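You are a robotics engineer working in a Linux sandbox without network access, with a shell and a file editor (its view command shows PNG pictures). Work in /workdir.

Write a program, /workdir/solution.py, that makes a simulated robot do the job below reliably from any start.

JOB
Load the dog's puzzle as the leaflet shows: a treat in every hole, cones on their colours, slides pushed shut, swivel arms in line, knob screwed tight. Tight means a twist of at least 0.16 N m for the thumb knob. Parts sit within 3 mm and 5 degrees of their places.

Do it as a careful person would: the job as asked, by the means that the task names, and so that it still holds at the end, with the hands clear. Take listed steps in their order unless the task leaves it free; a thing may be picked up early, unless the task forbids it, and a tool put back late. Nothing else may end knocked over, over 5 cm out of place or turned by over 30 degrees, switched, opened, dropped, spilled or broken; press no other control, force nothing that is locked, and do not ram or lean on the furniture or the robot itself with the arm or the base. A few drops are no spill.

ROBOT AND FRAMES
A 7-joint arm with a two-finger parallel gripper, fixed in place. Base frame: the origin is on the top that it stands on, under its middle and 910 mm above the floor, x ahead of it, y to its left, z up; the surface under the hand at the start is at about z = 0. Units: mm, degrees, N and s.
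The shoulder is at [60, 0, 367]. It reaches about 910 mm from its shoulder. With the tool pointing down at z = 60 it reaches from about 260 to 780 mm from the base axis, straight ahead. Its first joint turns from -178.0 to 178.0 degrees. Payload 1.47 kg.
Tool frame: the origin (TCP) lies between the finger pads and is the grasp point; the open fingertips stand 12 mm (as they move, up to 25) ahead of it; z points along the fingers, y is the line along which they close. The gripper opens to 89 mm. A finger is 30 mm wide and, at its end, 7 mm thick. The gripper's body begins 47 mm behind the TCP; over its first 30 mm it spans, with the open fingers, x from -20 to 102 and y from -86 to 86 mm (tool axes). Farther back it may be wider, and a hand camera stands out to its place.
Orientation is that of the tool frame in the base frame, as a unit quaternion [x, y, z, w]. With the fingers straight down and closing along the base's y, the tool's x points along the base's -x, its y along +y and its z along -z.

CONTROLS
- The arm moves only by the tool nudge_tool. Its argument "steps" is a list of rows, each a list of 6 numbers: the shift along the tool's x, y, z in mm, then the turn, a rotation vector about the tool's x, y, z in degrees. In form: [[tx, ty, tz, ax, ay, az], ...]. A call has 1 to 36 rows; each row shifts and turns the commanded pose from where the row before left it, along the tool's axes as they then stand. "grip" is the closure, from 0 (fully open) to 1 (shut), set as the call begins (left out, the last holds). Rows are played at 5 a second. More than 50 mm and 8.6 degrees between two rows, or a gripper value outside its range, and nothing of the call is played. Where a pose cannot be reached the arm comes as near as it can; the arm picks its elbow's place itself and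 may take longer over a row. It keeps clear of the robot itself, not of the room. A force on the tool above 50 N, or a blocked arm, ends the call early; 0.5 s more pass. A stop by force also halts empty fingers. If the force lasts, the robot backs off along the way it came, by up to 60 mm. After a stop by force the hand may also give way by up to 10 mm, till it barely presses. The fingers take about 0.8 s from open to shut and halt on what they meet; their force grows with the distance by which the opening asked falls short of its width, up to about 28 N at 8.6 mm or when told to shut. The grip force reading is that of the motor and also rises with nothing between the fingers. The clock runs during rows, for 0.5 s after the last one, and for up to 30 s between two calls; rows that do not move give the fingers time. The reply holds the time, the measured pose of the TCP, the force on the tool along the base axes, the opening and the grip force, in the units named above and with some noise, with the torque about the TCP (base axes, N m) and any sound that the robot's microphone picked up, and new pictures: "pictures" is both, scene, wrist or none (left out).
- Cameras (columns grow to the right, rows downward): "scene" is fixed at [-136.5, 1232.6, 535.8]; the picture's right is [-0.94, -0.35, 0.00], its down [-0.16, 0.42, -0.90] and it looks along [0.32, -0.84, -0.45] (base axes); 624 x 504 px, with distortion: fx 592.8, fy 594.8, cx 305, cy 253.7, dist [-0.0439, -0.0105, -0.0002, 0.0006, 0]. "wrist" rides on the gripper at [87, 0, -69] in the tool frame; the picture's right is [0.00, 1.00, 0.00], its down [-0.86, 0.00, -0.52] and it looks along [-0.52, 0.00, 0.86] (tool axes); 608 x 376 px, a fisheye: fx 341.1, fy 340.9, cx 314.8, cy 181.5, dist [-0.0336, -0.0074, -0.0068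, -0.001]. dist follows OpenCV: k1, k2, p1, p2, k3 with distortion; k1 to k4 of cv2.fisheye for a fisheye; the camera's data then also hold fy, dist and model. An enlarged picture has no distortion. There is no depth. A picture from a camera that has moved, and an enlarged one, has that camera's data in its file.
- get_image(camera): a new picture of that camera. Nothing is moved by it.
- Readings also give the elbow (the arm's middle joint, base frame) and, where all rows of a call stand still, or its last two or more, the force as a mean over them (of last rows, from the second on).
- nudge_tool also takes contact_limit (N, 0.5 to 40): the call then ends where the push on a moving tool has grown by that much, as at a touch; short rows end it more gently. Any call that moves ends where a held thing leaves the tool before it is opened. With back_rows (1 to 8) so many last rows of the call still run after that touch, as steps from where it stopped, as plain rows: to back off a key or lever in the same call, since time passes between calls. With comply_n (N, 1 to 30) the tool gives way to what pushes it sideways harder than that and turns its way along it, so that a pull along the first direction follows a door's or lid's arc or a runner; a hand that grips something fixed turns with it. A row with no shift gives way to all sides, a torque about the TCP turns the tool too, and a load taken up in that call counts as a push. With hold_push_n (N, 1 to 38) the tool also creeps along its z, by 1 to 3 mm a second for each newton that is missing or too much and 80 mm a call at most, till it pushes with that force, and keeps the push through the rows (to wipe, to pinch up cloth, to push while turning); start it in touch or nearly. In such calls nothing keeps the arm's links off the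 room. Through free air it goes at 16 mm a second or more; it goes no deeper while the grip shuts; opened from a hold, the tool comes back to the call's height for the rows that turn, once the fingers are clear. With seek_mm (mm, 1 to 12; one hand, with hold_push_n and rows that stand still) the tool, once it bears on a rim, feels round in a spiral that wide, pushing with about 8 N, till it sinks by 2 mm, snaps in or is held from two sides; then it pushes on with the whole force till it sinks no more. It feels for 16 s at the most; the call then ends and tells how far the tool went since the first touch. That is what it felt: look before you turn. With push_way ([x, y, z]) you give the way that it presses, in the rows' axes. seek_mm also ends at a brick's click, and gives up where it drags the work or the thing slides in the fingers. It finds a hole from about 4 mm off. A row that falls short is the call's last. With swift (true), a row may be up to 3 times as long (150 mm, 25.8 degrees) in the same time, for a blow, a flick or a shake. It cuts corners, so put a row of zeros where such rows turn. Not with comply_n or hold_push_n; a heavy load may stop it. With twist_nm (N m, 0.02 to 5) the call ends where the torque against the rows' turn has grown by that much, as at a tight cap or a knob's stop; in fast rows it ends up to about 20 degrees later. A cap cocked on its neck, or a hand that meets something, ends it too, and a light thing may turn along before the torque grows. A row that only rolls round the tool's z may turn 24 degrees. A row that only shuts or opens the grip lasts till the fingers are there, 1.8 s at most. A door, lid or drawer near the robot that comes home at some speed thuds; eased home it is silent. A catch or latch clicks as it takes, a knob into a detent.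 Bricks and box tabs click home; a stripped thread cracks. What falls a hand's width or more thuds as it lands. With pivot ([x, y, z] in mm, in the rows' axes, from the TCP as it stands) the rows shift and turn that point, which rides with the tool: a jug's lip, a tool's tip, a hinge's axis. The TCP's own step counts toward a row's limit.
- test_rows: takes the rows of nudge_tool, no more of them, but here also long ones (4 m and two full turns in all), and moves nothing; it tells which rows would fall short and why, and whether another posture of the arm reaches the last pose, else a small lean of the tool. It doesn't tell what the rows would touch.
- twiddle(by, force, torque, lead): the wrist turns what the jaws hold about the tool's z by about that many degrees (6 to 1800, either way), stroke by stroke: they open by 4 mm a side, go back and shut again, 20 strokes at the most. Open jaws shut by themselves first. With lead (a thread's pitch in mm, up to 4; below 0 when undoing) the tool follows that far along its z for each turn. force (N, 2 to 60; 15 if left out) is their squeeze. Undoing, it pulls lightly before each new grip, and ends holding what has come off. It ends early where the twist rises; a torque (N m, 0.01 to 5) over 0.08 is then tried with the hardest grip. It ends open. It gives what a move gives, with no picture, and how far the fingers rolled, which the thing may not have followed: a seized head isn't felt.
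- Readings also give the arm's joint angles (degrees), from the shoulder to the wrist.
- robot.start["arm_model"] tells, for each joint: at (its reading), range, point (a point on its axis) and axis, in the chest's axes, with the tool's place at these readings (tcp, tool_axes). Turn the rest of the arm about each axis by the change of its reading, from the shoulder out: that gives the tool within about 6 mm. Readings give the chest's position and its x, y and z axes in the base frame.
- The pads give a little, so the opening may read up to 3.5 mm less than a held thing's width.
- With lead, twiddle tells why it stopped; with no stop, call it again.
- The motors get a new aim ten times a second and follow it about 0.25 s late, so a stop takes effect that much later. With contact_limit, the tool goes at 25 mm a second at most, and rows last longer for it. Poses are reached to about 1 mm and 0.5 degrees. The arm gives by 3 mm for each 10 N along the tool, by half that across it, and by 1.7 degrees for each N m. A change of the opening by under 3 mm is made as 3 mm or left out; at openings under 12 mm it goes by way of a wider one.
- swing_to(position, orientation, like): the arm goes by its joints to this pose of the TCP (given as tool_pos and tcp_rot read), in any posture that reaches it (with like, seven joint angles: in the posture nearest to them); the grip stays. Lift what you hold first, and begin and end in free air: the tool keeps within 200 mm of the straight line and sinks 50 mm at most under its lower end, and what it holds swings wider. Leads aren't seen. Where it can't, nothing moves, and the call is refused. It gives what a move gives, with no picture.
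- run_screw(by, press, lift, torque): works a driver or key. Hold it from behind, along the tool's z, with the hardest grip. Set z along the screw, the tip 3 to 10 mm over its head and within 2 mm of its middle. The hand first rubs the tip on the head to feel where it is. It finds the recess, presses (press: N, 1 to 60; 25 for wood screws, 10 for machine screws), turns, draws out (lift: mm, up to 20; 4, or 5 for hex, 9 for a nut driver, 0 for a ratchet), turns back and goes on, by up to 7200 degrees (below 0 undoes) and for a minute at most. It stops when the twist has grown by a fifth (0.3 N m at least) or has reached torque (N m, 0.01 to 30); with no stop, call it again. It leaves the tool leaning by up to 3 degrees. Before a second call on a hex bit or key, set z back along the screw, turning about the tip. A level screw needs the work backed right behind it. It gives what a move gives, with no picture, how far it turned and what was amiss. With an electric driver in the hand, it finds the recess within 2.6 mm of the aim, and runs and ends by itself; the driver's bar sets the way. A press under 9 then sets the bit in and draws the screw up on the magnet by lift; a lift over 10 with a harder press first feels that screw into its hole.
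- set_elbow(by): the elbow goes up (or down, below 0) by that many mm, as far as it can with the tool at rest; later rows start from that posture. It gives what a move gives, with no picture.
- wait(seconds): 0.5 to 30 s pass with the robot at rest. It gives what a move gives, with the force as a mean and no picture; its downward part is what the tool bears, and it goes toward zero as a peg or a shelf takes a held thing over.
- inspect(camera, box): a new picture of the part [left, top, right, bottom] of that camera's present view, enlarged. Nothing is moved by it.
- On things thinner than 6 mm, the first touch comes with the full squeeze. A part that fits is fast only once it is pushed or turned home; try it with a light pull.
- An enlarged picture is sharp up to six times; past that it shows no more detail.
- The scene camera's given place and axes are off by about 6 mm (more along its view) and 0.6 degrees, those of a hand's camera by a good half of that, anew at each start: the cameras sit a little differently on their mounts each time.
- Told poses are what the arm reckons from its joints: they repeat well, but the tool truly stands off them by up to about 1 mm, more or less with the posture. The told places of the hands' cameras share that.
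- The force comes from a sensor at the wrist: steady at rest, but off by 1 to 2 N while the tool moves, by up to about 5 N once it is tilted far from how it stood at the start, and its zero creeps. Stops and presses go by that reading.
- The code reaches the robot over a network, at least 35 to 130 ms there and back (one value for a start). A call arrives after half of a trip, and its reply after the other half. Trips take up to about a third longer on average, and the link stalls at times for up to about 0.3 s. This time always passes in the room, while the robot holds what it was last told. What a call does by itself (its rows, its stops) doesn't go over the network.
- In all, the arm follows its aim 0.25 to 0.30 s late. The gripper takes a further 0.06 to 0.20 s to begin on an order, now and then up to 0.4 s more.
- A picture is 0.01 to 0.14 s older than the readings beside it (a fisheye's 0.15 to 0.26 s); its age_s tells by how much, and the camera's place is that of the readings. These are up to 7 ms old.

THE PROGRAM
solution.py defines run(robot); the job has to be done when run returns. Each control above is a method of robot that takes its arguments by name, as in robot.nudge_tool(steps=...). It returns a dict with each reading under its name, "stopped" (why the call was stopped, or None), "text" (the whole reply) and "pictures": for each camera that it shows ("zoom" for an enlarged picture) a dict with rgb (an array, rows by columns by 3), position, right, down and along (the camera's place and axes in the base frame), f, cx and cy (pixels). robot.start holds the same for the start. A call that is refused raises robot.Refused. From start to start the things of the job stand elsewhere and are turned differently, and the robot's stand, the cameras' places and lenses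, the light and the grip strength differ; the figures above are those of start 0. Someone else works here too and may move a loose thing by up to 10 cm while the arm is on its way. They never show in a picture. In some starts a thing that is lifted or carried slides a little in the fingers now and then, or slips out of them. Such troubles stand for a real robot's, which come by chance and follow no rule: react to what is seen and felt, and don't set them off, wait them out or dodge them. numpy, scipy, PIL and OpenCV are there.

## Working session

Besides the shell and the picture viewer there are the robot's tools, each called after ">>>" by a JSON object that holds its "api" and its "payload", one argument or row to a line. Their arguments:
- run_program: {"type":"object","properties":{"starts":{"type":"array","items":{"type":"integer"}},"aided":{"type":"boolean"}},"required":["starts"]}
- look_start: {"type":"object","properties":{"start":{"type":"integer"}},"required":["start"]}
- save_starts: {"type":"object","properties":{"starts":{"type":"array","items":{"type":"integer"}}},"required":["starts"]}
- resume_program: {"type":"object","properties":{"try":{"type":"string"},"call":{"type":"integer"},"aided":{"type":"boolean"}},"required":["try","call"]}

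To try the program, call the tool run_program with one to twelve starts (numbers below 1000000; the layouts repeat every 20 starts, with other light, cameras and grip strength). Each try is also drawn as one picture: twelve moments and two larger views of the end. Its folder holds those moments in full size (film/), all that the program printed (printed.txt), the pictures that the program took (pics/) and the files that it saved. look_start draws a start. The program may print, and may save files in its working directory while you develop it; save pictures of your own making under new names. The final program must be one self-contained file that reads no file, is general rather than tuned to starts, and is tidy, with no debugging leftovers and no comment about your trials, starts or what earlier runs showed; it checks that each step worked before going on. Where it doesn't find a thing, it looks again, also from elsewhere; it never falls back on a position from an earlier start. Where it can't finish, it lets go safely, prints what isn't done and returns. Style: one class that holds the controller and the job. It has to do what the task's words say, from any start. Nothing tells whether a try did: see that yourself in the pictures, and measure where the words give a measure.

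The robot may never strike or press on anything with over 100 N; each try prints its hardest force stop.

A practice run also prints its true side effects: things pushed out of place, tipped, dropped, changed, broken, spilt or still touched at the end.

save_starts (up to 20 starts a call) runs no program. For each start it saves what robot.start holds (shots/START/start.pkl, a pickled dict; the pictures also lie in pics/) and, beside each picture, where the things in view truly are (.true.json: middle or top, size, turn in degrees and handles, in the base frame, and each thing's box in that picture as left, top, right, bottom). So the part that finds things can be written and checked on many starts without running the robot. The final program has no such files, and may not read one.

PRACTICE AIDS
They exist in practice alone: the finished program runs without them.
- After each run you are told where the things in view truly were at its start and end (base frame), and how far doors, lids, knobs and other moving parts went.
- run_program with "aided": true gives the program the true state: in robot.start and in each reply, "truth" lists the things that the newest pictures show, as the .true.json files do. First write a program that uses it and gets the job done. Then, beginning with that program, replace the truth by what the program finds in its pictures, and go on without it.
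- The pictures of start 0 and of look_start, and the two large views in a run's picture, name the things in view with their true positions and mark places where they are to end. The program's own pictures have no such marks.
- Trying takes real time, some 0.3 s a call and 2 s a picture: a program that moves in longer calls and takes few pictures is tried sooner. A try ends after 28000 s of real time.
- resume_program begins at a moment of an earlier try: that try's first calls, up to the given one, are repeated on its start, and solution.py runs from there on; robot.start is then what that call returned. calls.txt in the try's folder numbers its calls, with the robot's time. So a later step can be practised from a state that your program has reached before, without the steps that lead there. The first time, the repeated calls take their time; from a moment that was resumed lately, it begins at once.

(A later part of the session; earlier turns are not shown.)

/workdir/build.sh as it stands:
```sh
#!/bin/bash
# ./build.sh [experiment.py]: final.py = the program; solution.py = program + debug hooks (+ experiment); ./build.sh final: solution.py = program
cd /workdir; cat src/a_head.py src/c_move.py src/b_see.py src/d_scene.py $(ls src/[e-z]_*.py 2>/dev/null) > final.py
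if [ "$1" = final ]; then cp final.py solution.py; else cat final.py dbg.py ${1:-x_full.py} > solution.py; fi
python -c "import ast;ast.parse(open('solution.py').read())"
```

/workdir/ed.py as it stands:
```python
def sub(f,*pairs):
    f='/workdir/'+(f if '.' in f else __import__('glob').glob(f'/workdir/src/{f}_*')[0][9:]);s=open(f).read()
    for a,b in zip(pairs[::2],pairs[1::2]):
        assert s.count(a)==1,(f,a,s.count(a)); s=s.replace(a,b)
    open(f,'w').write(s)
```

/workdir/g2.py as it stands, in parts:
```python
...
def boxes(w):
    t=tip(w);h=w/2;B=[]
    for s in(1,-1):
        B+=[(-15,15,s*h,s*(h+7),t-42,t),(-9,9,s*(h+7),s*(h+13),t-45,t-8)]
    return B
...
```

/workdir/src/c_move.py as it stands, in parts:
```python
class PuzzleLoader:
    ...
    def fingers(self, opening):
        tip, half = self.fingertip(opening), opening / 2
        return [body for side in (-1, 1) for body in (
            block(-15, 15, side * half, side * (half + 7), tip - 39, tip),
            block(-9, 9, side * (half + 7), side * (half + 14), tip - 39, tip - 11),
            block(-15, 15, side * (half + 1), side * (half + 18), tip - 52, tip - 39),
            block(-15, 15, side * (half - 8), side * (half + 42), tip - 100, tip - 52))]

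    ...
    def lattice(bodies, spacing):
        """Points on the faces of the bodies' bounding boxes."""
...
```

```bash
cd /workdir && cat src/c_move.py src/d_scene.py
```

```text
class PuzzleLoader:
    """The controller and the job."""

    def __init__(self, robot):
        self.robot, self.state, self.at_rest = robot, robot.start, None
        self.aim = self.tool()              # the pose last commanded
        self.hand_eye = np.eye(4)           # correction of the camera's mount, in the tool frame
        self.balance = np.ones(3, np.float32)
        self.counter_warmth = 0.03
        self.base = self.held = None
        self.loose, self.seated = [], []
        self.strays = set()                 # the kinds of which a part has gone astray
        self.tight = False                  # whether the knob has taken its twist
        self.balked = []                    # tool poses that proved to be out of reach
        self.ground = np.zeros(MAP_SIZE, np.uint8)
        self.elbow_room = np.full(MAP_SIZE // 2, 500, np.float32)   # distance to bulky things
        self.tabletop = self.in_view = self.in_the_open = self.support = self.heights = None
        self.lens = self.record(robot.start['pictures']['wrist'])
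        model, chest = robot.start['arm_model'], shift(*robot.start['chest position'])
        chest[:3, :3] = np.transpose(robot.start['chest axes'])
        tcp = shift(*model['tcp'])
        tcp[:3, :3] = Rotation.from_matrix(np.transpose(model['tool_axes'])).as_matrix()
        self.arm = Record(at=np.array(model['at']), limits=np.transpose(model['range']),
                          points=carry(chest, np.array(model['point'])), tool=chest @ tcp,
                          axes=unit(np.array(model['axis']) @ chest[:3, :3].T))
        self.shoulder = self.arm.points[0]
        self.redraw()

    # ---------------------------------------------------------------- the arm and the hand

    def tool(self):
        pose = shift(*self.state['tool_pos'])
        pose[:3, :3] = Rotation.from_quat(self.state['tcp_rot']).as_matrix()
        return pose

    @staticmethod
    def fingertip(opening):
        """How far the fingertips stand ahead of the TCP; they swing on links."""
        return np.sqrt(57.4 ** 2 - (opening - 17) ** 2 / 4) - 32.2

    def fingers(self, opening):
        tip, half = self.fingertip(opening), opening / 2
        return [body for side in (-1, 1) for body in (
            block(-15, 15, side * half, side * (half + 7), tip - 39, tip),
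            block(-9, 9, side * (half + 7), side * (half + 14), tip - 39, tip - 11),
            block(-15, 15, side * (half + 1), side * (half + 18), tip - 52, tip - 39),
            block(-15, 15, side * (half - 8), side * (half + 42), tip - 100, tip - 52))]

    def forward(self, joints):
        """Tool poses, and the joints' places and axes, for rows of joint angles."""
        frames, places, axes = np.eye(4) + np.zeros((len(joints), 1, 1)), [], []
        for point, axis, angle in zip(self.arm.points, self.arm.axes, (joints - self.arm.at).T):
            places.append(frames[:, :3, :3] @ point + frames[:, :3, 3])
            axes.append(frames[:, :3, :3] @ axis)
            frames = frames @ (shift(*point) @ turn(axis, angle) @ shift(*-point))
        return frames @ self.arm.tool, np.stack(places, 1), np.stack(axes, 1)

    def inverse(self, poses, seed=None):
        """Elbow-up joint angles for rows of tool poses, and whether they reach them."""
        if seed is None:
            joints = np.tile([0.0, 10, 0, 120, 0, 50, 0], (len(poses), 1))
            joints[:, 0] = heading(poses[:, :3, 3] - 200 * poses[:, :3, 2] - self.shoulder)
            rest = self.forward(joints)[0][:, :3, :3].swapaxes(1, 2) @ poses[:, :3, :3]
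            joints[:, 6] = np.degrees(np.arctan2(rest[:, 1, 0] - rest[:, 0, 1],
                                                 rest[:, 0, 0] + rest[:, 1, 1]))
        else:
            joints = seed + np.zeros((len(poses), 7))
        freedom = np.array([1, 1, 0.15, 1, 1, 1, 1])
        low, high = self.arm.limits + np.array([[2], [-2]])
        low[3] = 33                         # short of the stretched elbow
        for _ in range(30):
            now, places, axes = self.forward(joints)
            error = gap(now, poses) * [1, 1, 1, 3.5, 3.5, 3.5]
            slope = np.dstack([np.radians(np.cross(axes, now[:, None, :3, 3] - places)), 3.5 * axes])
            slope = slope * freedom[:, None]
            pull = np.linalg.solve(slope.swapaxes(1, 2) @ slope + 0.02 * np.eye(6), error[..., None])
            change = freedom * (slope @ pull)[..., 0]
            change /= np.maximum(1, abs(change).max(1, keepdims=True) / 20)
            joints = np.clip(joints + change, low, high)
            if abs(change).max() < 0.02:
                break
        return joints, norm(error) < 1

    def line(self, goals, pace=40.0, **options):
        """Moves the tool straight to a pose or through several, pace mm a row; False if stopped."""
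        poses = [self.aim]
        for goal in np.reshape(goals, (-1, 4, 4)):
            poses += list(between(poses[-1], goal, pace, 6))
        while len(poses) > 1:
            rows = [gap(np.eye(4), np.linalg.inv(before) @ after).tolist()
                    for before, after in zip(poses, poses[1:37])]
            self.state = self.robot.nudge_tool(steps=rows, **options)
            poses = poses[len(rows):]
            self.aim = poses[0]
            if self.state['stopped'] or norm(gap(self.tool(), self.aim)) > 12:
                self.aim = self.tool()
                return False
        return True

    def feel(self, goal, pace=5.0, force=4.0):
        """A slow straight move that ends at the first touch; False if it did touch."""
        return self.line(goal, pace, contact_limit=force)

    def rise(self, height):
        return self.line(shift(z=height) @ self.aim, 15)

    def trim(self, goal):
        """Works off the arm's own positioning error."""
        for _ in range(3):
            error = gap(self.tool(), goal)
            if norm(error[:2]) < 0.25 and abs(error[2]) < 0.5 and norm(error[3:]) < 0.35:
                return
            self.feel(moved(self.aim, 0.8 * error))

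    def open_to(self, opening):
        grip = float(np.clip(1 - opening / FULL_OPENING, 0, 1))
        self.state = self.robot.nudge_tool(steps=[[0.0] * 6], grip=grip)
        self.settle()

    def legs(self, start, end):
        """The way between two (pose, posture) stops: straight if the hand hardly turns, or else
        by the joints. Each leg is either open or tight, and short enough to stay near the line."""
        (first, one), (last, other) = start, end
        straight = norm(gap(first, last)[3:]) < 15 and (abs(other - one)[[0, 2]] < (12, 30)).all()
        if straight:
            poses = between(first, last, 30, 4)
            joints = np.linspace(one, other, len(poses) + 1)[1:]
        else:
            joints = np.linspace(one, other, int(abs(other - one).max() / 5) + 5)[1:]
            poses = np.r_[self.forward(joints[:-1])[0], last[None]]
        rising = straight and unit((last - first)[:3, 3])[2] > 0.95
        hazard, tight = self.hazard(np.r_[first[None], poses], np.r_[one[None], joints], rising)
        tight = tight[1:] | tight[:-1]
        runs = np.split(np.arange(len(poses)), np.flatnonzero(np.diff(tight)) + 1)
        return [Record(poses=poses[part], posture=joints[part[-1]], straight=straight,
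                       tight=tight[part[0]], cost=(hazard[1:] + 1.5 * tight)[part].sum())
                for run in runs for part in np.array_split(run, np.ptp(joints[run, 0]) // 62 + 1)]

    def follow(self, leg):
        """Moves along a leg: briskly in the open, by touch where there is little room."""
        joints = np.linspace(self.state['joint angles'], leg.posture, 14)[1:-1]
        if not (leg.straight or leg.tight or self.hazard(self.forward(joints)[0], joints)[1].any()):
            goal = leg.poses[-1]
            with suppress(self.robot.Refused):
                self.state = self.robot.swing_to(
                    position=goal[:3, 3].tolist(), like=leg.posture.tolist(),
                    orientation=Rotation.from_matrix(goal[:3, :3]).as_quat().tolist())
                self.aim = self.tool() if self.state['stopped'] else goal
                return not self.state['stopped']
        trail = np.r_[self.aim[None], leg.poses]
        if self.line(leg.poses) if leg.straight and not leg.tight else self.feel(leg.poses, 30, 10):
            return True
        self.line(trail[max(norm(gap(self.aim, trail)).argmin() - 1, 0)], 5)
        return False

    def travel(self, goal):
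        """Takes the hand to a pose through free air, as high as the way needs; False if it can't."""
        (end,), (reached,) = self.inverse(goal[None])
        if not reached:
            return False
        start, top = np.array(self.state['joint angles']), max(self.aim[2, 3], goal[2, 3])
        best, route, climb = np.inf, None, 12 if self.held else 6
        for extra, level in enumerate([None, *np.minimum(top + np.arange(0, 360, 40), max(top, 440))]):
            if climb * extra >= best:
                break
            stops = [] if level is None else [*self.above(self.aim, start, level),
                                              *self.above(goal, end, level)]
            stops = [(self.aim, start), *stops, (goal, end)]
            legs = [leg for pair in zip(stops, stops[1:]) for leg in self.legs(*pair)]
            cost = climb * extra + sum(leg.cost for leg in legs)
            if cost < best:
                best, route = cost, legs
        return all(self.follow(leg) for leg in route)

    def above(self, pose, joints, level):
        """A waypoint over a pose at the given level, moved toward mid reach if need be."""
        if level - pose[2, 3] < 15:
            return []
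        radial = (pose[:3, 3] - self.shoulder) * [1, 1, 0]
        offsets = np.linspace(0, 1, 9)[:, None] * (430 * unit(radial) - radial)
        poses = shift(offsets[:, 0], offsets[:, 1], level - pose[2, 3]) @ pose
        postures, reached = self.inverse(poses, joints)
        reached &= self.cramped(postures) <= max(self.cramped(joints[None])[0], 5)
        return [(poses[index], postures[index]) for index in np.flatnonzero(reached)[:1]]

    # ---------------------------------------------------------------- keeping clear

    def likeliest(self, kind):
        """The most credible loose parts of a kind, as many as must still lie about."""
        left = PARTS[kind].count - sum(seat.kind == kind for seat in self.seated)
        left -= bool(self.held and self.held.kind == kind)
        parts = [part for part in self.loose if part.kind == kind]
        return sorted(parts, key=lambda part: -part.merit)[:left]

    def seated_bodies(self, without=None):
        return [(self.base @ seat.pose, body) for seat in self.seated if seat is not without
                for body in PARTS[seat.kind].solids]

    def bodies(self, without=None):
        """The convex bodies of the base and the parts, each with its pose."""
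        things = [] if self.base is None or without is BASE else [(self.base, BASE)]
        things += [(part.pose, model) for kind, model in PARTS.items()
                   for part in self.likeliest(kind) if part is not without]
        return self.seated_bodies() + [(pose, body) for pose, model in things for body in model.solids]

    def stamp(self, heights, pose, body, combine=np.maximum):
        """Enters the upper surface of a placed body in a height map."""
        cells = carry(pose, body.corners)[:, :2] - MAP_CORNER
        low, high = np.clip([cells.min(0), cells.max(0) + 2], 0, MAP_SIZE).astype(int)
        patch = heights[low[0]:high[0], low[1]:high[1]]
        if patch.size:
            inside = self.footprint(body, pose, patch.shape, MAP_CORNER + low, 1)
            normals = body.normals @ pose[:3, :3].T
            upper = normals[:, 2] > 0.2
            spots = np.argwhere(inside) + low + MAP_CORNER - pose[:2, 3]
            tops = (body.offsets[upper] - spots @ normals[upper, :2].T) / normals[upper, 2]
            patch[inside] = combine(patch[inside], pose[2, 3] + tops.min(1))

    def redraw(self, without=None):
        """Draws the height maps: of what can bear a part, and of everything, with margins."""
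        heights = self.ground.astype(np.float32)
        if self.base is not None and without is not BASE:
            self.stamp(heights, self.base, SLAB)
            for hollow in (CHANNEL, *RECESSES):
                self.stamp(heights, self.base, hollow, np.minimum)
        for seat in self.seated:
            if PARTS[seat.kind].span:
                self.stamp(heights, self.base @ seat.pose, PARTS[seat.kind].solids[0])
        self.support, self.heights = heights[::2, ::2].copy(), {}
        for pose, body in self.bodies(without) + [(np.eye(4), body) for body in STAND]:
            if body is not SLAB:
                self.stamp(heights, pose, body)
        for margin, growth, thinning in ((0, 0, 1), (2, 2, 1), (6, 4, 2), (12, 3, 2), (22, 3, 1),
                                         (45, 5, 1)):
            heights = cv2.dilate(heights, self.disc(growth))[::thinning, ::thinning].copy()
            self.heights[margin] = heights

    @staticmethod
    def read(layer, points):
        """The values of a map, of any pitch, under some points."""
        cells = (points[..., :2] - MAP_CORNER) * (layer.shape / MAP_SIZE) + 0.5
        cells = np.clip(cells.astype(int), 0, np.subtract(layer.shape, 1))
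        return layer[cells[..., 0], cells[..., 1]]

    def depth(self, margin, points):
        """How far the deepest of the points lies under the height map with that margin."""
        return (self.read(self.heights[margin], points) - points[..., 2]).max(-1)

    @staticmethod
    def clearance(points, box=PLATE_AND_BELOW):
        """How far the nearest of the points is from a box that stands along the base axes."""
        return norm(points - np.clip(points, box.corners.min(0), box.corners.max(0))).min(-1)

    def crowding(self, points, margin):
        """A cost for points that come within a margin of the bulky things on the counter."""
        room = np.maximum(self.read(self.elbow_room, points), points[..., 2] - CLUTTER_HEIGHT)
        room = room.min(-1)
        return 0.4 * np.maximum(margin - room, 0) + 5 * np.maximum(margin - 22 - room, 0)

    @staticmethod
    def lattice(bodies, spacing):
        """Points on the faces of the bodies' bounding boxes."""
        points = []
        for body in bodies:
            low, high = body.corners.min(0), body.corners.max(0)
            ticks = [np.linspace(a, b, int(np.ceil((b - a) / spacing)) + 1) for a, b in zip(low, high)]
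            box = np.stack(np.meshgrid(*ticks), -1).reshape(-1, 3)
            points.append(box[((box == low) | (box == high)).any(1)])
        return np.vstack(points)

    def hand_points(self, opening):
        """Points on the fingers' ends, and on the rest of the hand."""
        fingers = self.fingers(opening)
        ends = [points for body in fingers[0:2] + fingers[4:6]
                for points in (body.corners, body.edges[:, :3])]
< truncated lines 278-330 >
...not rising))

    # ---------------------------------------------------------------- finding things

    def sweep(self, stations):
        """Wide pictures from high above, at stations of (bearing, radius, tool pitch)."""
        views = []
        for bearing, radius, pitch in stations:
            pose = (shift(*self.shoulder[:2], 420) @ turn(Z, bearing) @ shift(x=radius)
                    @ turn(Y, -pitch) @ FLIP)
            if self.travel(pose):
                views.append(self.photo())
        return views

    def survey(self, offset=0):
        """Pictures of all the counter within reach: a near round, and a far one where it goes on."""
        bearings = np.arange(-130, 120, 40) + offset
        if abs(self.state['joint angles'][0] - 110) < abs(self.state['joint angles'][0] + 130):
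            bearings = bearings[::-1]
        views = self.sweep((bearing, 440, 12) for bearing in bearings)
        (surface,), _ = self.from_above(views, self.surface, 0, 4)
        arc = turn(Z, np.arange(-20, 21))[:, :3, 0] * 590
        far = [bearing for bearing in bearings[::-1] + 20 if self.read(
            surface, carry(shift(*self.shoulder) @ turn(Z, bearing), arc)).mean() > 0.15]
        return views + self.sweep((bearing, 540, 40) for bearing in far)

    def surface(self, view):
        self.colours(view)
        return [view.surface], view.usable

    def calibrate(self, views):
        """Finds the base, then the camera's true mount from several looks at it."""
        self.base = self.spot_base(views)
        if self.base is None:
            return False
        deck = np.array([(x, y, DECK) for x in range(-60, 61, 6) for y in range(-25, 96, 6)])
        colour = self.sample(views, carry(self.base, deck))
        self.balance = np.clip(BASE_TINT * colour[1] / colour, 0.7, 1.4).astype(np.float32)
        self.chart(views)
        radial = self.base[:3, 3] - self.shoulder
        spot = (shift(*self.shoulder[:2]) @ turn(Z, heading(radial))
                @ shift(x=max(norm(radial[:2]) + 30, 290)))
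        middle = self.base[:3, 3] + DECK * Z
        poses = [spot @ shift(z=200) @ turn(Z, yaw) @ FLIP for yaw in (-135, -45, 45, 135)]
        yaws, pitches = np.array([(110, 25), (40, -15), (-70, 25), (-110, 25), (0, -15), (70, 25)]).T
        slanted = self.facing(middle, heading(radial) + yaws, pitches, 330)
        joints, reached = self.inverse(slanted)
        poses += list(slanted[reached & (self.hazard(slanted, joints)[0] < 15)][:3])
        looks = [self.photo() for pose in poses if self.travel(pose)]
        rough = self.spot_base(looks)
        if len(looks) < 4 or rough is None:
            return False
        self.base, score = self.fit(BASE, rough, looks, (12, 12, 8, 8, 5, 5, 3, 2, 1.5, 1, 1),
                                    slack=(30, 30, 0.5, 0.05, 0.05, 10), calibrate=True)
        views += looks
        return score > 0.55

    def facing(self, point, yaw, pitch, distance):
        """Tool poses from which the camera sees a point just above its picture's middle."""
        sight = (self.lens.mount @ turn(X, 7))[:3, 2]
        target = self.lens.mount[:3, 3] + distance * sight
        return shift(*point) @ turn(Z, yaw) @ turn(Y, -pitch) @ FLIP @ shift(*-target)

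    def chart(self, views):
        """Maps the counter and its mats anew from survey pictures."""
        for view in views:
            view.masks = None
        (surface,), _ = self.from_above(views, self.surface, 0, 4)
        (mats,), _ = self.from_above(
            views, lambda view: ([self.colours(view)['mat']], view.usable), MAT_HEIGHT)
        self.ground[:] = 0
        for outline in self.patches(mats > 0.5, 2, 10000):
            cv2.fillConvexPoly(self.ground, outline, MAT_HEIGHT)
        self.tabletop = np.zeros(MAP_SIZE, np.uint8)
        for outline in self.patches(surface > 0.6, 4, 50000, merge=True):
            cv2.fillConvexPoly(self.tabletop, outline, 1)
        self.in_view, self.in_the_open = np.zeros((2,) + mats.shape, bool)
        self.carve(views)

    def patches(self, mask, pitch, least, merge=False):
        """Rectangles, in map cells, round a mask's patches of at least that area."""
        mask = cv2.morphologyEx(mask.astype(np.uint8), cv2.MORPH_OPEN, self.disc(4))
        outlines = [outline * pitch for outline
                    in cv2.findContours(mask, cv2.RETR_EXTERNAL, cv2.CHAIN_APPROX_SIMPLE)[0]
                    if cv2.contourArea(outline) * pitch ** 2 > least]
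        if merge and outlines:
            outlines = [np.vstack(outlines)]
        return [cv2.boxPoints(cv2.minAreaRect(outline)).round().astype(np.int32)
                for outline in outlines]

    def carve(self, views):
        """Bulky things stand where none of the pictures so far has shown the counter."""
        for view in views:
            (clear,), weight = self.from_above([view], self.surface, 5)
            self.in_view |= weight > 0.03
            self.in_the_open |= (weight > 0.03) & (clear > 0.5)
        hidden = self.in_view & ~self.in_the_open & (self.tabletop[::2, ::2] > 0)
        known = [(self.base, BASE), (np.eye(4), PLATE)]
        known += [(part.pose, PARTS[part.kind]) for part in self.loose if part.merit > CREDIBLE]
        for pose, model in known:
            hidden &= ~self.footprint(model, pose, hidden.shape, MAP_CORNER, 2, 10)
        hidden = cv2.morphologyEx(hidden.astype(np.uint8), cv2.MORPH_CLOSE, self.disc(3))
        core = ndimage.distance_transform_edt(hidden) > 23
        bulky = hidden * (ndimage.distance_transform_edt(~core) < 40) * core.any()
        bulky = ndimage.binary_fill_holes(cv2.morphologyEx(bulky, cv2.MORPH_CLOSE, self.disc(22)))
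        room = ndimage.distance_transform_edt(~bulky) - ndimage.distance_transform_edt(bulky)
        room = 2 * room if bulky.any() else room + 500
        self.elbow_room = room.astype(np.float32)
        self.redraw()

    def take_stock(self, views):
        """Brings the list of loose parts up to date wherever these wide pictures show the counter."""
        for view in views:
            self.colours(view)
        vacant = (self.tabletop[::2, ::2] > 0) & (norm(self.grid(2) - self.shoulder) < REACH)
        area = vacant.shape, MAP_CORNER, 2
        stock = [part for part in self.loose if part.merit > CREDIBLE and self.lies_there(part, views)]
        doubted = [part for part in self.loose if not any(part is other for other in stock)]
        for part in stock:
            vacant &= ~self.footprint(PARTS[part.kind], part.pose, *area, 3)
        for kind, model in PARTS.items():
            if model.count == sum(seat.kind == kind for seat in self.seated):
                continue
            radii = norm(model.corners[:, :2])
            brim = model.corners[radii > radii.max() - 0.1, 2].max()
            maps, weight = self.from_above(
                views, lambda view: (self.loose_layers(view, model.colour), view.usable),
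                cv2.blur(self.support, (5, 5)) + brim)
            known = [part for part in doubted if part.kind == kind]
            tint = maps[0] * vacant * (self.elbow_room > (-25 if model.round else -60))
            for rough, match in islice(self.matches(tint, maps[1:], model, 2, 0.45), model.count + 4):
                part = min(known, key=lambda old: self.apart(old, rough), default=None)
                if part is not None and self.apart(part, rough) < 8 + model.width / 4:
                    known = [old for old in known if old is not part]
                else:
                    part = self.recognise(kind, rough, match, views)
                if part is not None:
                    stock.append(part)
            stock += [part for part in known
                      if weight[self.footprint(model, part.pose, *area, 8)].min() < 0.1]
            for view in views:
                view.blurs.clear()
            for part in stock:
                if part.kind == kind and part.merit > 1.1:
                    vacant &= ~self.footprint(model, part.pose, *area, 3)
        self.loose = stock
        self.carve(views)

    def loose_layers(self, view, colour):
        """The pixels of a colour, less those of the puzzle as it stands, and the picture's tones."""
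        fixed = [(self.base @ seat.pose, body) for seat in self.seated
                 for body in PARTS[seat.kind].solids if PARTS[seat.kind].colour == colour]
        if colour == 'brown':
            fixed += [(self.base, body) for body in BASE.solids[2:]]
        return [view.masks[colour] * ~self.silhouette(view, fixed, 3),
                *np.moveaxis(np.sqrt(view.rgb + np.float32(2)), 2, 0)]

    def nearest(self, views, point):
        """The closest of the wide pictures that show a point."""
        return sorted((view for view in views if self.usable(view, point[None])[0]),
                      key=lambda view: norm(self.eye(view)[:3, 3] - point))[:4]

    def lies_there(self, part, views):
        """Whether wide pictures show a part's edges in its known place, or can't tell."""
        point, cover = self.middle(part), self.neighbours(part)
        views = [view for view in self.nearest(views, point)
                 if norm(self.eye(view)[:3, 3] - point) < 600
                 and not self.hidden(point[None], self.eye(view)[:3, 3], cover)[0]]
        return not views or self.fit(PARTS[part.kind], part.pose, views, (4, 3, 2, 1.5),
                                     slack=(4, 4, 1, 2, 2, 4), cover=cover)[1] > FAIR_FIT

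    @staticmethod
    def middle(part):
        return carry(part.pose, PARTS[part.kind].middle[None])[0]

    def apart(self, part, pose):
        return norm((self.middle(part) - pose[:3, 3])[:2])

    def resting(self, model, point, yaw, lean):
        """The pose of a part that lies with its middle over a point."""
        return shift(*point[:2], self.read(self.support, point)) @ turn(Z, yaw) @ leant(model, lean)

    def recognise(self, kind, rough, match, views):
        """A new loose part, if the edges in the pictures bear out a patch of its colour."""
        model, point = PARTS[kind], rough[:3, 3]
        pose, score = self.fit(model, self.resting(model, point, heading(rough[:, 0]), 0),
                               self.nearest(views, point), (7, 5, 3, 2, 1.5), slack=(9, 9, 3, 4, 4, 15))
        merit = match + score - 0.2 * (self.read(self.support, point) > MAT_HEIGHT)
        if merit < 1.6:                     # the leaflet shows likenesses of the parts
            merit += min(self.read(self.elbow_room, point) + 8, 0) / 50
        return Record(kind=kind, pose=pose, merit=merit, misses=0) if merit > 0.95 else None

    def neighbours(self, part):
        """The bodies that may hide some of a loose part."""
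        floor = self.read(self.support, self.middle(part))
        sink = shift(z=floor - DECK if MAT_HEIGHT < floor < DECK else 0)    # the slab has no hollows
        return [(sink @ pose if body is SLAB else pose, body) for pose, body in self.bodies(part)
                if norm(pose[:3, 3] - part.pose[:3, 3]) < 230]

    @staticmethod
    def settled(model, pose):
        """A measured pose made level if it nearly is; a round part gets a level y axis."""
        if tilt(pose) < (6 if model.round else 2):
            attitude = turn(Z, heading(pose[:, 0]))
        elif model.round:
            attitude = turn(Z, heading(pose[:, 2])) @ turn(Y, tilt(pose))
        else:
            return pose
        return shift(*carry(pose, model.middle[None])[0]) @ attitude @ shift(*-model.middle)

    def measure(self, part, views):
        """Fits a part in close pictures, trying the ways in which it can lie; returns the score."""
        model, point = PARTS[part.kind], self.middle(part)
        cover, yaw = self.neighbours(part), heading(part.pose[:, 0])
        rounds = [[part.pose] + [self.resting(model, point, yaw + quarter, 0)
                                 for quarter in ((0, 90) if part.kind == 'slide' else (0,))],
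                  [self.resting(model, point + 8 * side, yaw, 0)
                   for side in turn(Z, yaw + np.arange(0, 360, 60))[:, :3, 0]],
                  [self.resting(model, point, yaw, lean) for lean in model.rests[1:]
                   for yaw in range(0, 360, 30)]]
        best = 0.0
        for starts in rounds:
            for start in starts:
                pose, score = self.fit(model, start, views, (6, 4, 3, 2, 1.2, 0.8, 0.6),
                                       slack=(9, 9, 9, 20, 20, 20), cover=cover)
                if score > best:
                    best, part.pose = score, self.settled(model, pose)
            if best > GOOD_FIT:
                break
        return best

    def viewpoints(self, part, earlier):
        """Tool poses with a clear sight of a part, from a new side if there are earlier views."""
        point = self.middle(part)
        self.redraw(part)
        yaws, pitches = np.meshgrid(np.arange(0, 360, 20), (-10, 5, 20, 35, 50))
        poses = np.vstack([self.facing(point, yaws.ravel(), pitches.ravel(), distance)
                           for distance in (240, 310)])
        joints, reached = self.inverse(poses)
        eyes = (poses @ self.lens.mount)[:, :3, 3]
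        sight = point + np.linspace(0.1, 1, 25)[:, None] * (eyes - point)[:, None]
        cost = (abs(joints - self.state['joint angles']).max(1) / 30 + norm(eyes - point) / 40
                + self.crowding(sight[:, 3:], 10)
                + 10 * ((self.depth(6, sight) > 0) | (self.clearance(sight, PLATE) < 6)))
        for view in earlier:
            cosine = unit(eyes - point) @ unit(self.eye(view)[:3, 3] - point)
            cost += np.maximum(40 - np.degrees(np.arccos(np.clip(cosine, -1, 1))), 0)
        self.redraw()
        hazard, tight = self.hazard(poses, joints)
        order = np.argsort(cost + hazard + 2 * tight)
        return poses[order[(reached & (hazard < 15))[order]][:5]]

    def study(self, part):
        """Looks at a loose part from two sides, following it if it has been moved.

        Returns the part as it lies now, with its close pictures, or None.
        """
        views = []
        for _ in range(4):
            if not any(self.travel(pose) for pose in self.viewpoints(part, views)):
                break
            self.take_stock([self.photo()])
            if not any(other is part for other in self.loose):
                near = [other for other in self.loose
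                        if other.kind == part.kind and self.apart(other, part.pose) < 130]
                if not near:
                    return None
                part, views = min(near, key=lambda other: self.apart(other, part.pose)), []
            views.append(self.close_up(carry(part.pose, PARTS[part.kind].corners), 14))
            if len(views) > 1 and self.measure(part, views[-2:]) > FAIR_FIT:
                part.merit = 2.0
                return part
        part.merit = min(part.merit, 1.5) - 0.6
        return None
```

```bash
cd /workdir && sed -n 274,330p src/c_move.py; sed -n 1,3p src/d_scene.py; cat t39.py | head -50
```

```text
        """Points on the fingers' ends, and on the rest of the hand."""
        fingers = self.fingers(opening)
        ends = [points for body in fingers[0:2] + fingers[4:6]
                for points in (body.corners, body.edges[:, :3])]
        return (np.vstack(ends),
                self.lattice(fingers[2:4] + fingers[6:8] + PALM, 19))

    def outer_points(self):
        """Points on the hand as it is and on its load, in the tool frame."""
        points = list(self.hand_points(self.state['gripper_width']))
        if self.held:
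            points += [carry(self.held.offset, body.edges[::3, :3])
                       for body in PARTS[self.held.kind].solids]
        return np.vstack(points)

    def slidings(self, points, farthest):
        """The level shifts that some points can make without meeting anything."""
        offsets = np.arange(4, farthest + 1, 4)[:, None] * COMPASS[:, None]
        swept = points + offsets[:, :, None]
        free = (self.depth(0, swept) < -1) & (self.clearance(swept, PLATE) > 1)
        return np.vstack([np.zeros(3), offsets[np.logical_and.accumulate(free, 1)]])

    def lift_off(self):
        """The first poses of a lift; they lead the load out from under the stand's plate."""
        points = carry(self.aim, self.outer_points())
        points = points[points[:, 2] < np.quantile(points[:, 2], 0.6)]
        for height in (4, 10, 16) if self.clearance(points) < 2.5 else ():
            offsets = self.slidings(points + height * Z, 60)
            offsets = offsets[self.clearance(points + offsets[:, None]) > 6]
            if len(offsets):
                raised = shift(z=height) @ self.aim
                return [raised, shift(*offsets[norm(offsets).argmin()]) @ raised]
        return [shift(z=10) @ self.aim]

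    def cramped(self, joints):
        """A cost for postures that twist the wrist or bring the links near the room or the pole."""
        places = self.forward(joints)[1][:, :, None]
        share = np.linspace(0, 1, 5)[:, None]
        upper, fore, wrist = (places[:, a] + share * (places[:, b] - places[:, a])
                              for a, b in ((1, 3), (3, 5), (5, 6)))
        links = np.concatenate([fore[:, 2:], wrist], 1)
        pole = norm(np.concatenate([upper, fore], 1)[..., :2] - POLE).min(1)
        return (5 * np.maximum(POLE_CLEARANCE - pole, 0) + self.crowding(links, 70)
                + 0.5 * np.maximum(self.depth(45, links) + 45, 0)
                + np.maximum(50 - self.clearance(links), 0)
                + np.maximum(abs(joints[:, 4]) - 70, 0) / 5)

    def hazard(self, poses, joints, rising=False):
        """A cost for poses in which the hand, its load or the arm pass things closely,
        and in which of them there is too little room to move fast."""
        points = carry(poses, self.outer_points())
        plate = self.clearance(points)
        cost = (np.clip(self.depth(22, points) + 20, 0, 20) + self.crowding(points, 30)
                + 10 * np.clip(self.depth(6, points) + 5, 0, 40) + self.cramped(joints)
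                + np.maximum(22 - plate, 0) + 50 * np.maximum(6 - plate, 0))
        low = (self.depth(45, points) > -12) | (points[..., 2].min(-1) < PARTS_HEIGHT) | (plate < 30)
        return cost, (self.crowding(points, 50) > 0) | (low & (not rising))

    # ---------------------------------------------------------------- finding things

from off import *
import tracemalloc,resource,gzip
exec(open('final.py').read());G=globals()
rss=lambda:resource.getrusage(0).ru_maxrss//1024
print('rss0',rss())
tracemalloc.start()
def m(n):
    a,b=tracemalloc.get_traced_memory();print(n,'now',a>>20,'peak',b>>20,'rss',rss(),round(time.process_time()));tracemalloc.reset_peak()
d='runs/028_start21';c=setup(G,d);m('init');V=[];n=1
while True:
    v=view(G,c,d,n);n+=1
    if v.s['loose']: break
    V.append(v)
m(f'views{len(V)}');c.spot_base(V);m('spot');c.chart(V);m('chart');c.take_stock(V);m('stock')
del V;m('freed');S=list(leaflet())
for k,s in (('treat',0),('blue',8),('slide',6)):
    p=c.likeliest(k)[0];c.plan(p,S[s],0);m('plan');c.viewpoints(p,[]);m('viewp')
c.best_stroke(c.pushes(),c.base@S[6].pose@shift(x=50),c.base@S[6].pose,8);m('stroke')
```

```bash
cd /workdir && cat > e13.py <<'EOF'
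from ed import sub
sub('c', '''    def lattice(bodies, spacing):
        """Points on the faces of the bodies' bounding boxes."""''', '''    def lattice(bodies, spacing, faces=1):
        """Points on the bodies' bounding boxes; each lies on at least so many faces."""''',
 "points.append(box[((box == low) | (box == high)).any(1)])", "points.append(box[((box == low) | (box == high)).sum(1) >= faces])")
sub('e', "self.lattice(fingers[0:2] + fingers[4:6], 2))", "self.lattice(fingers[0:2] + fingers[4:6], 1.5, faces=2))")
EOF
cat ed.py; python e13.py; ./build.sh; time python t39.py
```

```text
def sub(f,*pairs):
    f='/workdir/'+(f if '.' in f else __import__('glob').glob(f'/workdir/src/{f}_*')[0][9:]);s=open(f).read()
    for a,b in zip(pairs[::2],pairs[1::2]):
        assert s.count(a)==1,(f,a,s.count(a)); s=s.replace(a,b)
    open(f,'w').write(s)
rss0 92
init now 31 peak 39 rss 131 1
views18 now 46 peak 46 rss 135 1
spot now 97 peak 114 rss 213 2
chart now 100 peak 144 rss 260 4
stock now 100 peak 184 rss 298 16
freed now 36 peak 100 rss 298 16
plan now 36 peak 74 rss 298 19
viewp now 36 peak 49 rss 298 19
plan now 36 peak 77 rss 298 22
viewp now 36 peak 49 rss 298 22
plan now 36 peak 77 rss 298 24
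viewp now 36 peak 49 rss 298 24
stroke now 36 peak 92 rss 298 32
real	0m30.855s
user	0m31.376s
sys	0m0.324s
```

```bash
cd /workdir && time python t9.py 2>&1 | cut -c1-200 | tail -30; cat mkx.sh; cat x_res.py | head -40
```

```text
      0 9s mat121 ar 2.14  li 2.07/1.06x2  sl 1.81  tr 1.70  kn 1.54  [491 -99]
      1 9s mat116 ar 1.46  li 2.25/1.01x1  sl 0.98  tr 1.76/0.96x1  kn 1.32  [ 398 -202]
      2 9s mat118 ar 1.98  li 2.11  sl 1.80  tr 1.46  kn 1.47  [434  -5]
      3 9s mat120 ar 1.85  li 2.09/1.20x3  sl 1.78  tr 1.87  kn 1.43  [246  -9]
      4 10s mat120 ar 2.16  li 2.28/1.05x3  sl 1.86  tr 1.60  kn 1.67  [  97 -516]
      5 8s mat121 ar 2.15  li 2.19/1.16x2  sl 1.81  tr 1.27  kn 1.51  [ 350 -181]
      6 9s mat120 ar 2.00  li 1.99  sl 1.89  tr 1.53  kn 1.54  [ 110 -274]
      7 8s mat120 ar 2.11  li 2.24  sl 1.76  tr 1.79  kn 1.15  [ 502 -137]
      8 10s mat110 ar 1.72  li 2.06/0.97x1  sl 1.64  tr MISS7[537 405][463 287][499 223][440 -27][656 107][644 265][421  74] 1.42/1.72x7  kn 1.67  [  94 -572]bl MISS1[694 151] /1.63x1  gr MISS1[500 -7
      9 9s mat119 ar 2.12  li 2.16/1.20x1  sl 1.84  tr 1.28  kn 1.99/1.13x1  [ 368 -251]
     10 8s mat120 ar 1.94  li 2.21  sl 1.75  tr 1.68  kn 1.52  [ 388 -132]
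     11 9s mat119 ar 2.09  li 2.04  sl 1.70  tr 1.51  kn 1.34  [ 452 -191]
     12 10s mat120 ar 2.19  li 2.11  sl 1.72  tr 1.36  kn 1.48  [  51 -447]bl MISS1[620 -72] /1.97x1  ye MISS1[492 365] /2.12x1  
     13 9s mat120 ar 2.13  li 2.25/1.13x2  sl 1.74  tr 1.59  kn 1.57  [ 154 -358]
     14 9s mat119 ar MISS1 2.19  li 2.07/0.95x1  sl 1.71  tr 1.60  kn 1.50  [502  67]
     15 10s mat118 ar 2.06/0.99x1  li 2.20/1.06x1  sl 1.92  tr 1.22  kn 1.80  [ 457 -348]
     16 9s mat119 ar 2.12  li 2.13  sl 1.70  tr 1.68/1.00x1  kn 1.64  [ 463 -163]
     17 9s mat119 ar 1.81  li 2.14  sl 1.74  tr 1.12  kn 1.21  [470  10]
     18 11s mat118 ar 2.03  li 2.29  sl 1.81/0.95x1  tr 1.66  kn 1.83  [ 472 -283]
     19 10s mat120 ar 1.84  li 2.17/1.07x3  sl 1.87  tr 1.64  kn 1.55  [ 299 -355]
_start1 10s mat116 ar 2.24  li 2.28  sl 1.77  tr 1.78  kn 1.41  [ 398 -203]
_start6 10s mat119 ar 2.20  li 1.81  sl 1.89  tr 1.82  kn 1.52  [ 115 -272]
start15 11s mat120 ar 2.10  li 2.18/0.98x1  sl 1.84  tr 1.47  kn 1.80  [ 451 -356]
#!/bin/bash
# mkx.sh SRC CALL LAST 'DROPS dict' ['extra code']
cd /workdir; cat x_res.py > x_tmp.py
cat >> x_tmp.py <<F

def run(robot):
    c, S, k = restored(robot, '$1', $2)
    DROPS.update(${4:-dict()})
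    $5
    go_on(c, S, k, $3)
F
./build.sh x_tmp.py


def resumed(robot):
    r = Spy(robot); r.start = dict(robot.wait(seconds=0.5))
    r.start.update(pictures=robot.get_image(camera='wrist')['pictures'], arm_model={'at': [-23.97, 5.52, -2.6, 120.29, 0.34, 54.19, 153.3], 'range': [[-175.0, 175.0], [-116.0, 118.0], [-175.0, 175.0], [-3.0, 181.0], [-175.0, 175.0], [-95.0, 178.0], [-175.0, 175.0]], 'point': [[60.0, 0.0, 0.0], [60.0, 0.0, 0.0], [85.7, -11.4, 291.7], [132.5, -34.8, 286.6], [421.2, -179.9, 149.1], [421.2, -179.9, 149.1], [489.1, -214.0, 52.2]], 'axis': [[0.0, 0.0, 1.0], [0.4063, 0.9137, 0.0], [0.0879, -0.0391, 0.9954], [0.4471, 0.8945, -0.0044], [0.7243, -0.3649, -0.5849], [0.4502, 0.8929, 0.0004], [0.0004, 0.0003, -1.0]], 'slides': [False, False, False, False, False, False, False], 'tcp': [489.2, -214.0, -97.6], 'tool_axes': [[-1.0, 0.0009, -0.0004], [0.0009, 1.0, 0.0003], [0.0004, 0.0003, -1.0]]})
    r.start['chest position'], r.start['chest axes'] = [0.1, 0.0, 367.0], [[1.0, -0.0002, 0.0], [0.0002, 1.0, 0.0], [0.0, 0.0, 1.0]]
    return PuzzleLoader(r)


def restored(robot, src, call):
    import glob
    c = resumed(robot); d = '/workdir/runs/' + src
    P = pickle.load(gzip.open([x for x in sorted(glob.glob(d + '/p*.pkl')) if int(x[-8:-4]) >= call][0]))
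    V = pickle.load(open(d + '/v030.pkl', 'rb'))
    c.elbow_room = P['room'].astype(np.float32); c.ground = P["ground"]; c.tabletop = P['top']
    c.base, c.loose = P['base'], [Record(**p) for p in P['loose']]
    c.hand_eye, c.balance = V['hand_eye'], V['balance']
    S = list(leaflet()); k = [s.name for s in S].index(P['seat']); c.seated = S[:k]
    c.in_view = np.ones((690, 900), bool); c.in_the_open = c.elbow_room > 0; c.redraw()
    return c, S, k


DROPS = {}
_line_up = PuzzleLoader.line_up
def line_up(self, seat, entry):
    k = [s.name for s in leaflet()].index(seat.name)
    if DROPS.get(k):
        dx, dy, h = DROPS[k].pop(0)
        self.travel(shift(*self.base[:3, :2] @ (dx, dy)) @ self.carrying(entry, seat.rim + h))
        self.open_to(PARTS[seat.kind].width + 6); self.state = self.robot.wait(seconds=1)
        log(f'DROPPED {seat.name} {dx} {dy} {h}')
        return None
    return _line_up(self, seat, entry)
PuzzleLoader.line_up = line_up


def go_on(c, S, first, last):
    try:
        for seat in S[first:last + 1]:
            m = c.fill(seat); print(seat.name, round(m, 2), round(c.state['t']), end='; ')
real	2m19.281s
user	4m23.833s
sys	0m1.931s
```

```bash
cd /workdir && ./mkx.sh 028_start33 213 3 && echo ok
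```

```text
ok
```

>>> {"api": "resume_program", "payload": {
  "try": "028_start33",
  "call": 213
}}

```text
start 33: the program ran to its end; ended at 1225 s after 739 calls; force stops 0; side effects: none; picture: runs/031_start33/film.png
truly, at the start (base frame, mm): dog puzzle base middle [275.0, 102.0, 52.0], turned -87.0 degrees; dog treat middle [32.0, 267.0, 8.0], turned -144.0 degrees; dog treat middle [389.0, 310.0, 8.0], turned 40.0 degrees; dog treat middle [465.0, 254.0, 8.0], turned -175.0 degrees; dog treat middle [368.0, 359.0, 8.0], turned 58.0 degrees; dog treat middle [465.0, 311.0, 8.0], turned -78.0 degrees; dog treat middle [77.0, 625.0, 8.0], turned -86.0 degrees; dog treat middle [288.0, 342.0, 8.0], turned -35.0 degrees; dog treat middle [313.0, 289.0, 8.0], turned -78.0 degrees; dog treat middle [194.0, 354.0, 8.0], turned 40.0 degrees; dog treat middle [113.0, 396.0, 8.0], turned -45.0 degrees; red cone middle [442.0, 144.0, 25.0], turned -176.0 degrees; yellow cone middle [413.0, 479.0, 35.0], turned 26.0 degrees; green cone middle [559.0, 524.0, 25.0], turned 142.0 degrees; blue cone middle [243.0, 466.0, 35.0], turned 105.0 degrees; slide cover middle [485.0, -224.0, 14.0], turned 8.0 degrees
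truly, at the end (base frame, mm): dog puzzle base middle [275.0, 102.0, 52.0], turned -87.0 degrees; dog treat middle [71.0, 504.0, 8.0], turned 77.0 degrees; dog treat middle [340.0, 216.0, 27.0], turned 50.0 degrees; dog treat middle [265.0, 214.0, 31.0], turned -157.0 degrees; dog treat middle [349.0, -4.0, 27.0], turned 66.0 degrees; dog treat middle [465.0, 311.0, 8.0], turned -78.0 degrees; dog treat middle [77.0, 625.0, 8.0], turned -86.0 degrees; dog treat middle [286.0, -7.0, 27.0], turned -51.0 degrees; dog treat middle [289.0, 202.0, 35.0], turned -87.0 degrees; dog treat middle [284.0, 224.0, 37.0], turned -7.0 degrees; dog treat middle [113.0, 396.0, 8.0], turned -45.0 degrees; red cone middle [442.0, 144.0, 25.0], turned -176.0 degrees; yellow cone middle [413.0, 479.0, 35.0], turned 26.0 degrees; green cone middle [559.0, 524.0, 25.0], turned 142.0 degrees; blue cone middle [243.0, 466.0, 35.0], turned 105.0 degrees; slide cover middle [485.0, -224.0, 14.0], turned 8.0 degrees
treat under the red cone inf 1220;
```

```bash
cd /workdir; wc -l runs/031_start33/printed.txt; cut -c1-170 runs/031_start33/printed.txt | head -70; ls runs/031_start33 | head -20; cat dbg.py
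```

```text
0 runs/031_start33/printed.txt
treat under the red cone inf 1220; 
calls.txt
film
film.png
log.txt
p0008.pkl
p0016.pkl
p0024.pkl
p0034.pkl
p0074.pkl
p0158.pkl
p0261.pkl
p0356.pkl
p0451.pkl
p0552.pkl
p0653.pkl
pics
printed.txt
solution.py
v000.pkl
v001.pkl


# ---- development only
import pickle, time, functools, traceback
np.set_printoptions(precision=1, suppress=True, linewidth=250)
LOG = open('log.txt', 'w'); DEPTH = [0]; VIEWS = []
def brief(v):
    if isinstance(v, np.ndarray):
        if v.shape == (4, 4): return f'<{v[:3,3]} y{heading(v[:,0]):.1f} t{min(tilt(v),180-tilt(v)) if tilt(v)>135 else tilt(v):.1f}>'
        return str(v) if v.size < 13 else f'arr{v.shape}'
    if isinstance(v, Record):
        if hasattr(v, 'rgb'): return f'v{v.n}'
        if hasattr(v, 'name'): return v.name
        if hasattr(v, 'corners'): return getattr(v, 'colour', 'body')
        return '{' + ' '.join(f'{k}={brief(x)}' for k, x in vars(v).items() if k in ('kind', 'pose', 'offset', 'cost', 'direct', 'merit', 'hold', 'misfit')) + '}'
    if isinstance(v, (list, tuple)): return '[' + ','.join(brief(x) for x in v[:8]) + ']'
    if isinstance(v, (float, np.floating)): return f'{v:.2f}'
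    return str(v)[:60]
def log(*a): print('  ' * DEPTH[0], *a, file=LOG, flush=True, sep='')
def traced(name, head=False):
    f = getattr(PuzzleLoader, name, None)
    if f is None: return
    @functools.wraps(f)
    def g(self, *a, **k):
        t = time.process_time()
        args = ' '.join([brief(x) for x in a] + [f'{n}={brief(x)}' for n, x in k.items() if n not in ('cover', 'axes', 'slack')])
        if head: log(f'>{name} {args} @{self.state["t"]} #{CALLS[0]}'); DEPTH[0] += 1
        try: r = f(self, *a, **k)
        finally: DEPTH[0] -= head
        log(f'<{name} ' if head else f'{name} {args} ', '-> ', brief(r), f' ({time.process_time()-t:.1f})')
        return r
    setattr(PuzzleLoader, name, g)
CALLS = [0]
class Spy:
    def __init__(s, r): s.r = r; s.start = r.start; s.Refused = r.Refused
    def __getattr__(s, n):
        def g(**k):
            try: r = getattr(s.r, n)(**k)
            except s.r.Refused as e: log(f'!! {n} refused {np.array(k.get("position",0))} {np.array(k.get("like",0))} {str(e)[:200]}'); raise
            CALLS[0] += 1
            extra = [l for l in r['text'].split('\n') if any(w in l for w in ('sound', 'heard', 'microphone', 'thud', 'click'))]
            if r.get('stopped') or extra or 'grip' in k or n == 'twiddle':
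                log(f'. #{CALLS[0]} {n} g={k.get("grip",-1):.2f} {r.get("tool_pos")} F{r.get("ft_force")} w{r.get("gripper_width")} {r.get("grasp_force")}N {(r.get("stopped") or "")[:110]} {extra or ""} {r.get("fingers rolled","")}')
            return r
        return g
_record = PuzzleLoader.record
def record(self, picture):
    v = _record(self, picture); v.n = len(VIEWS)
    VIEWS.append(None)
    pickle.dump(dict(pic=picture, state={k: self.state[k] for k in ('tool_pos', 'tcp_rot', 'gripper_width', 'joint angles')}, held=self.held and dict(kind=self.held.kind, offset=self.held.offset), hand_eye=self.hand_eye, base=self.base, balance=self.balance, call=CALLS[0],
                     loose=[dict(kind=p.kind, pose=p.pose) for p in self.loose], seated=[getattr(s, 'name', '') for s in self.seated]), open(f'v{v.n:03d}.pkl', 'wb'))
    return v
PuzzleLoader.record = record
for n in 'look_round calibrate study fill pick place set_aside find_base tighten align check line_up push_shut drag coax make_room'.split(): traced(n, True)
for n in 'measure plan see_base see_held lower best_stroke best_put'.split(): traced(n)
_fit = PuzzleLoader.fit
def fit(self, model, pose, views, *a, **k):
    r = _fit(self, model, pose, views, *a, **k)
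    import sys
    who = sys._getframe(1).f_code.co_name
    if who == 'see_seat': SEAT.append(round(r[1], 2))
    elif who not in ('recognise', 'measure', 'lies_there'): log(f'fit {who} {brief(views)} {r[1]:.2f} d{gap(pose, r[0])}')
    return r
PuzzleLoader.fit = fit
SEAT = []
_see_seat = PuzzleLoader.see_seat
def see_seat(self, seat):
    SEAT.clear(); r = _see_seat(self, seat)
    log(f'fit see_seat [v{len(VIEWS)-1}] {max(SEAT):.2f} n{len(SEAT)} first {SEAT[0]} ', '' if r is None else gap(self.base @ seat.pose, r))
    return r
PuzzleLoader.see_seat = see_seat
_travel = PuzzleLoader.travel
def travel(self, goal):
    r = _travel(self, goal)
    if not r: log('travel failed ', brief(goal))
    return r
PuzzleLoader.travel = travel
_plan = PuzzleLoader.plan
def plan(self, part, seat, attempt):
    pickle.dump(dict(room=self.elbow_room.astype(np.float16), ground=self.ground.astype(np.uint8), top=self.tabletop, loose=[vars(p) for p in self.loose], i=[p is part for p in self.loose].index(True), base=self.base, seat=seat.name, balked=self.balked), gzip.open(f'p{CALLS[0]:04d}.pkl', 'wb'))
    return _plan(self, part, seat, attempt)
PuzzleLoader.plan = plan
import gzip

_follow = PuzzleLoader.follow
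def follow(self, leg):
    t = self.state['t']; r = _follow(self, leg)
    STAT['straight' if leg.straight else 'glide' if leg.tight.any() else 'swing'] += self.state['t'] - t
    if not r or leg.cost > 100: log(f'leg {"straight" if leg.straight else "curved"} tight {leg.tight}/{len(leg.poses)} cost {leg.cost:.0f} {self.state["t"]-t:.0f}s -> {r} {brief(leg.poses[-1])}')
    return r
PuzzleLoader.follow = follow
STAT = dict(straight=0, glide=0, swing=0)
```

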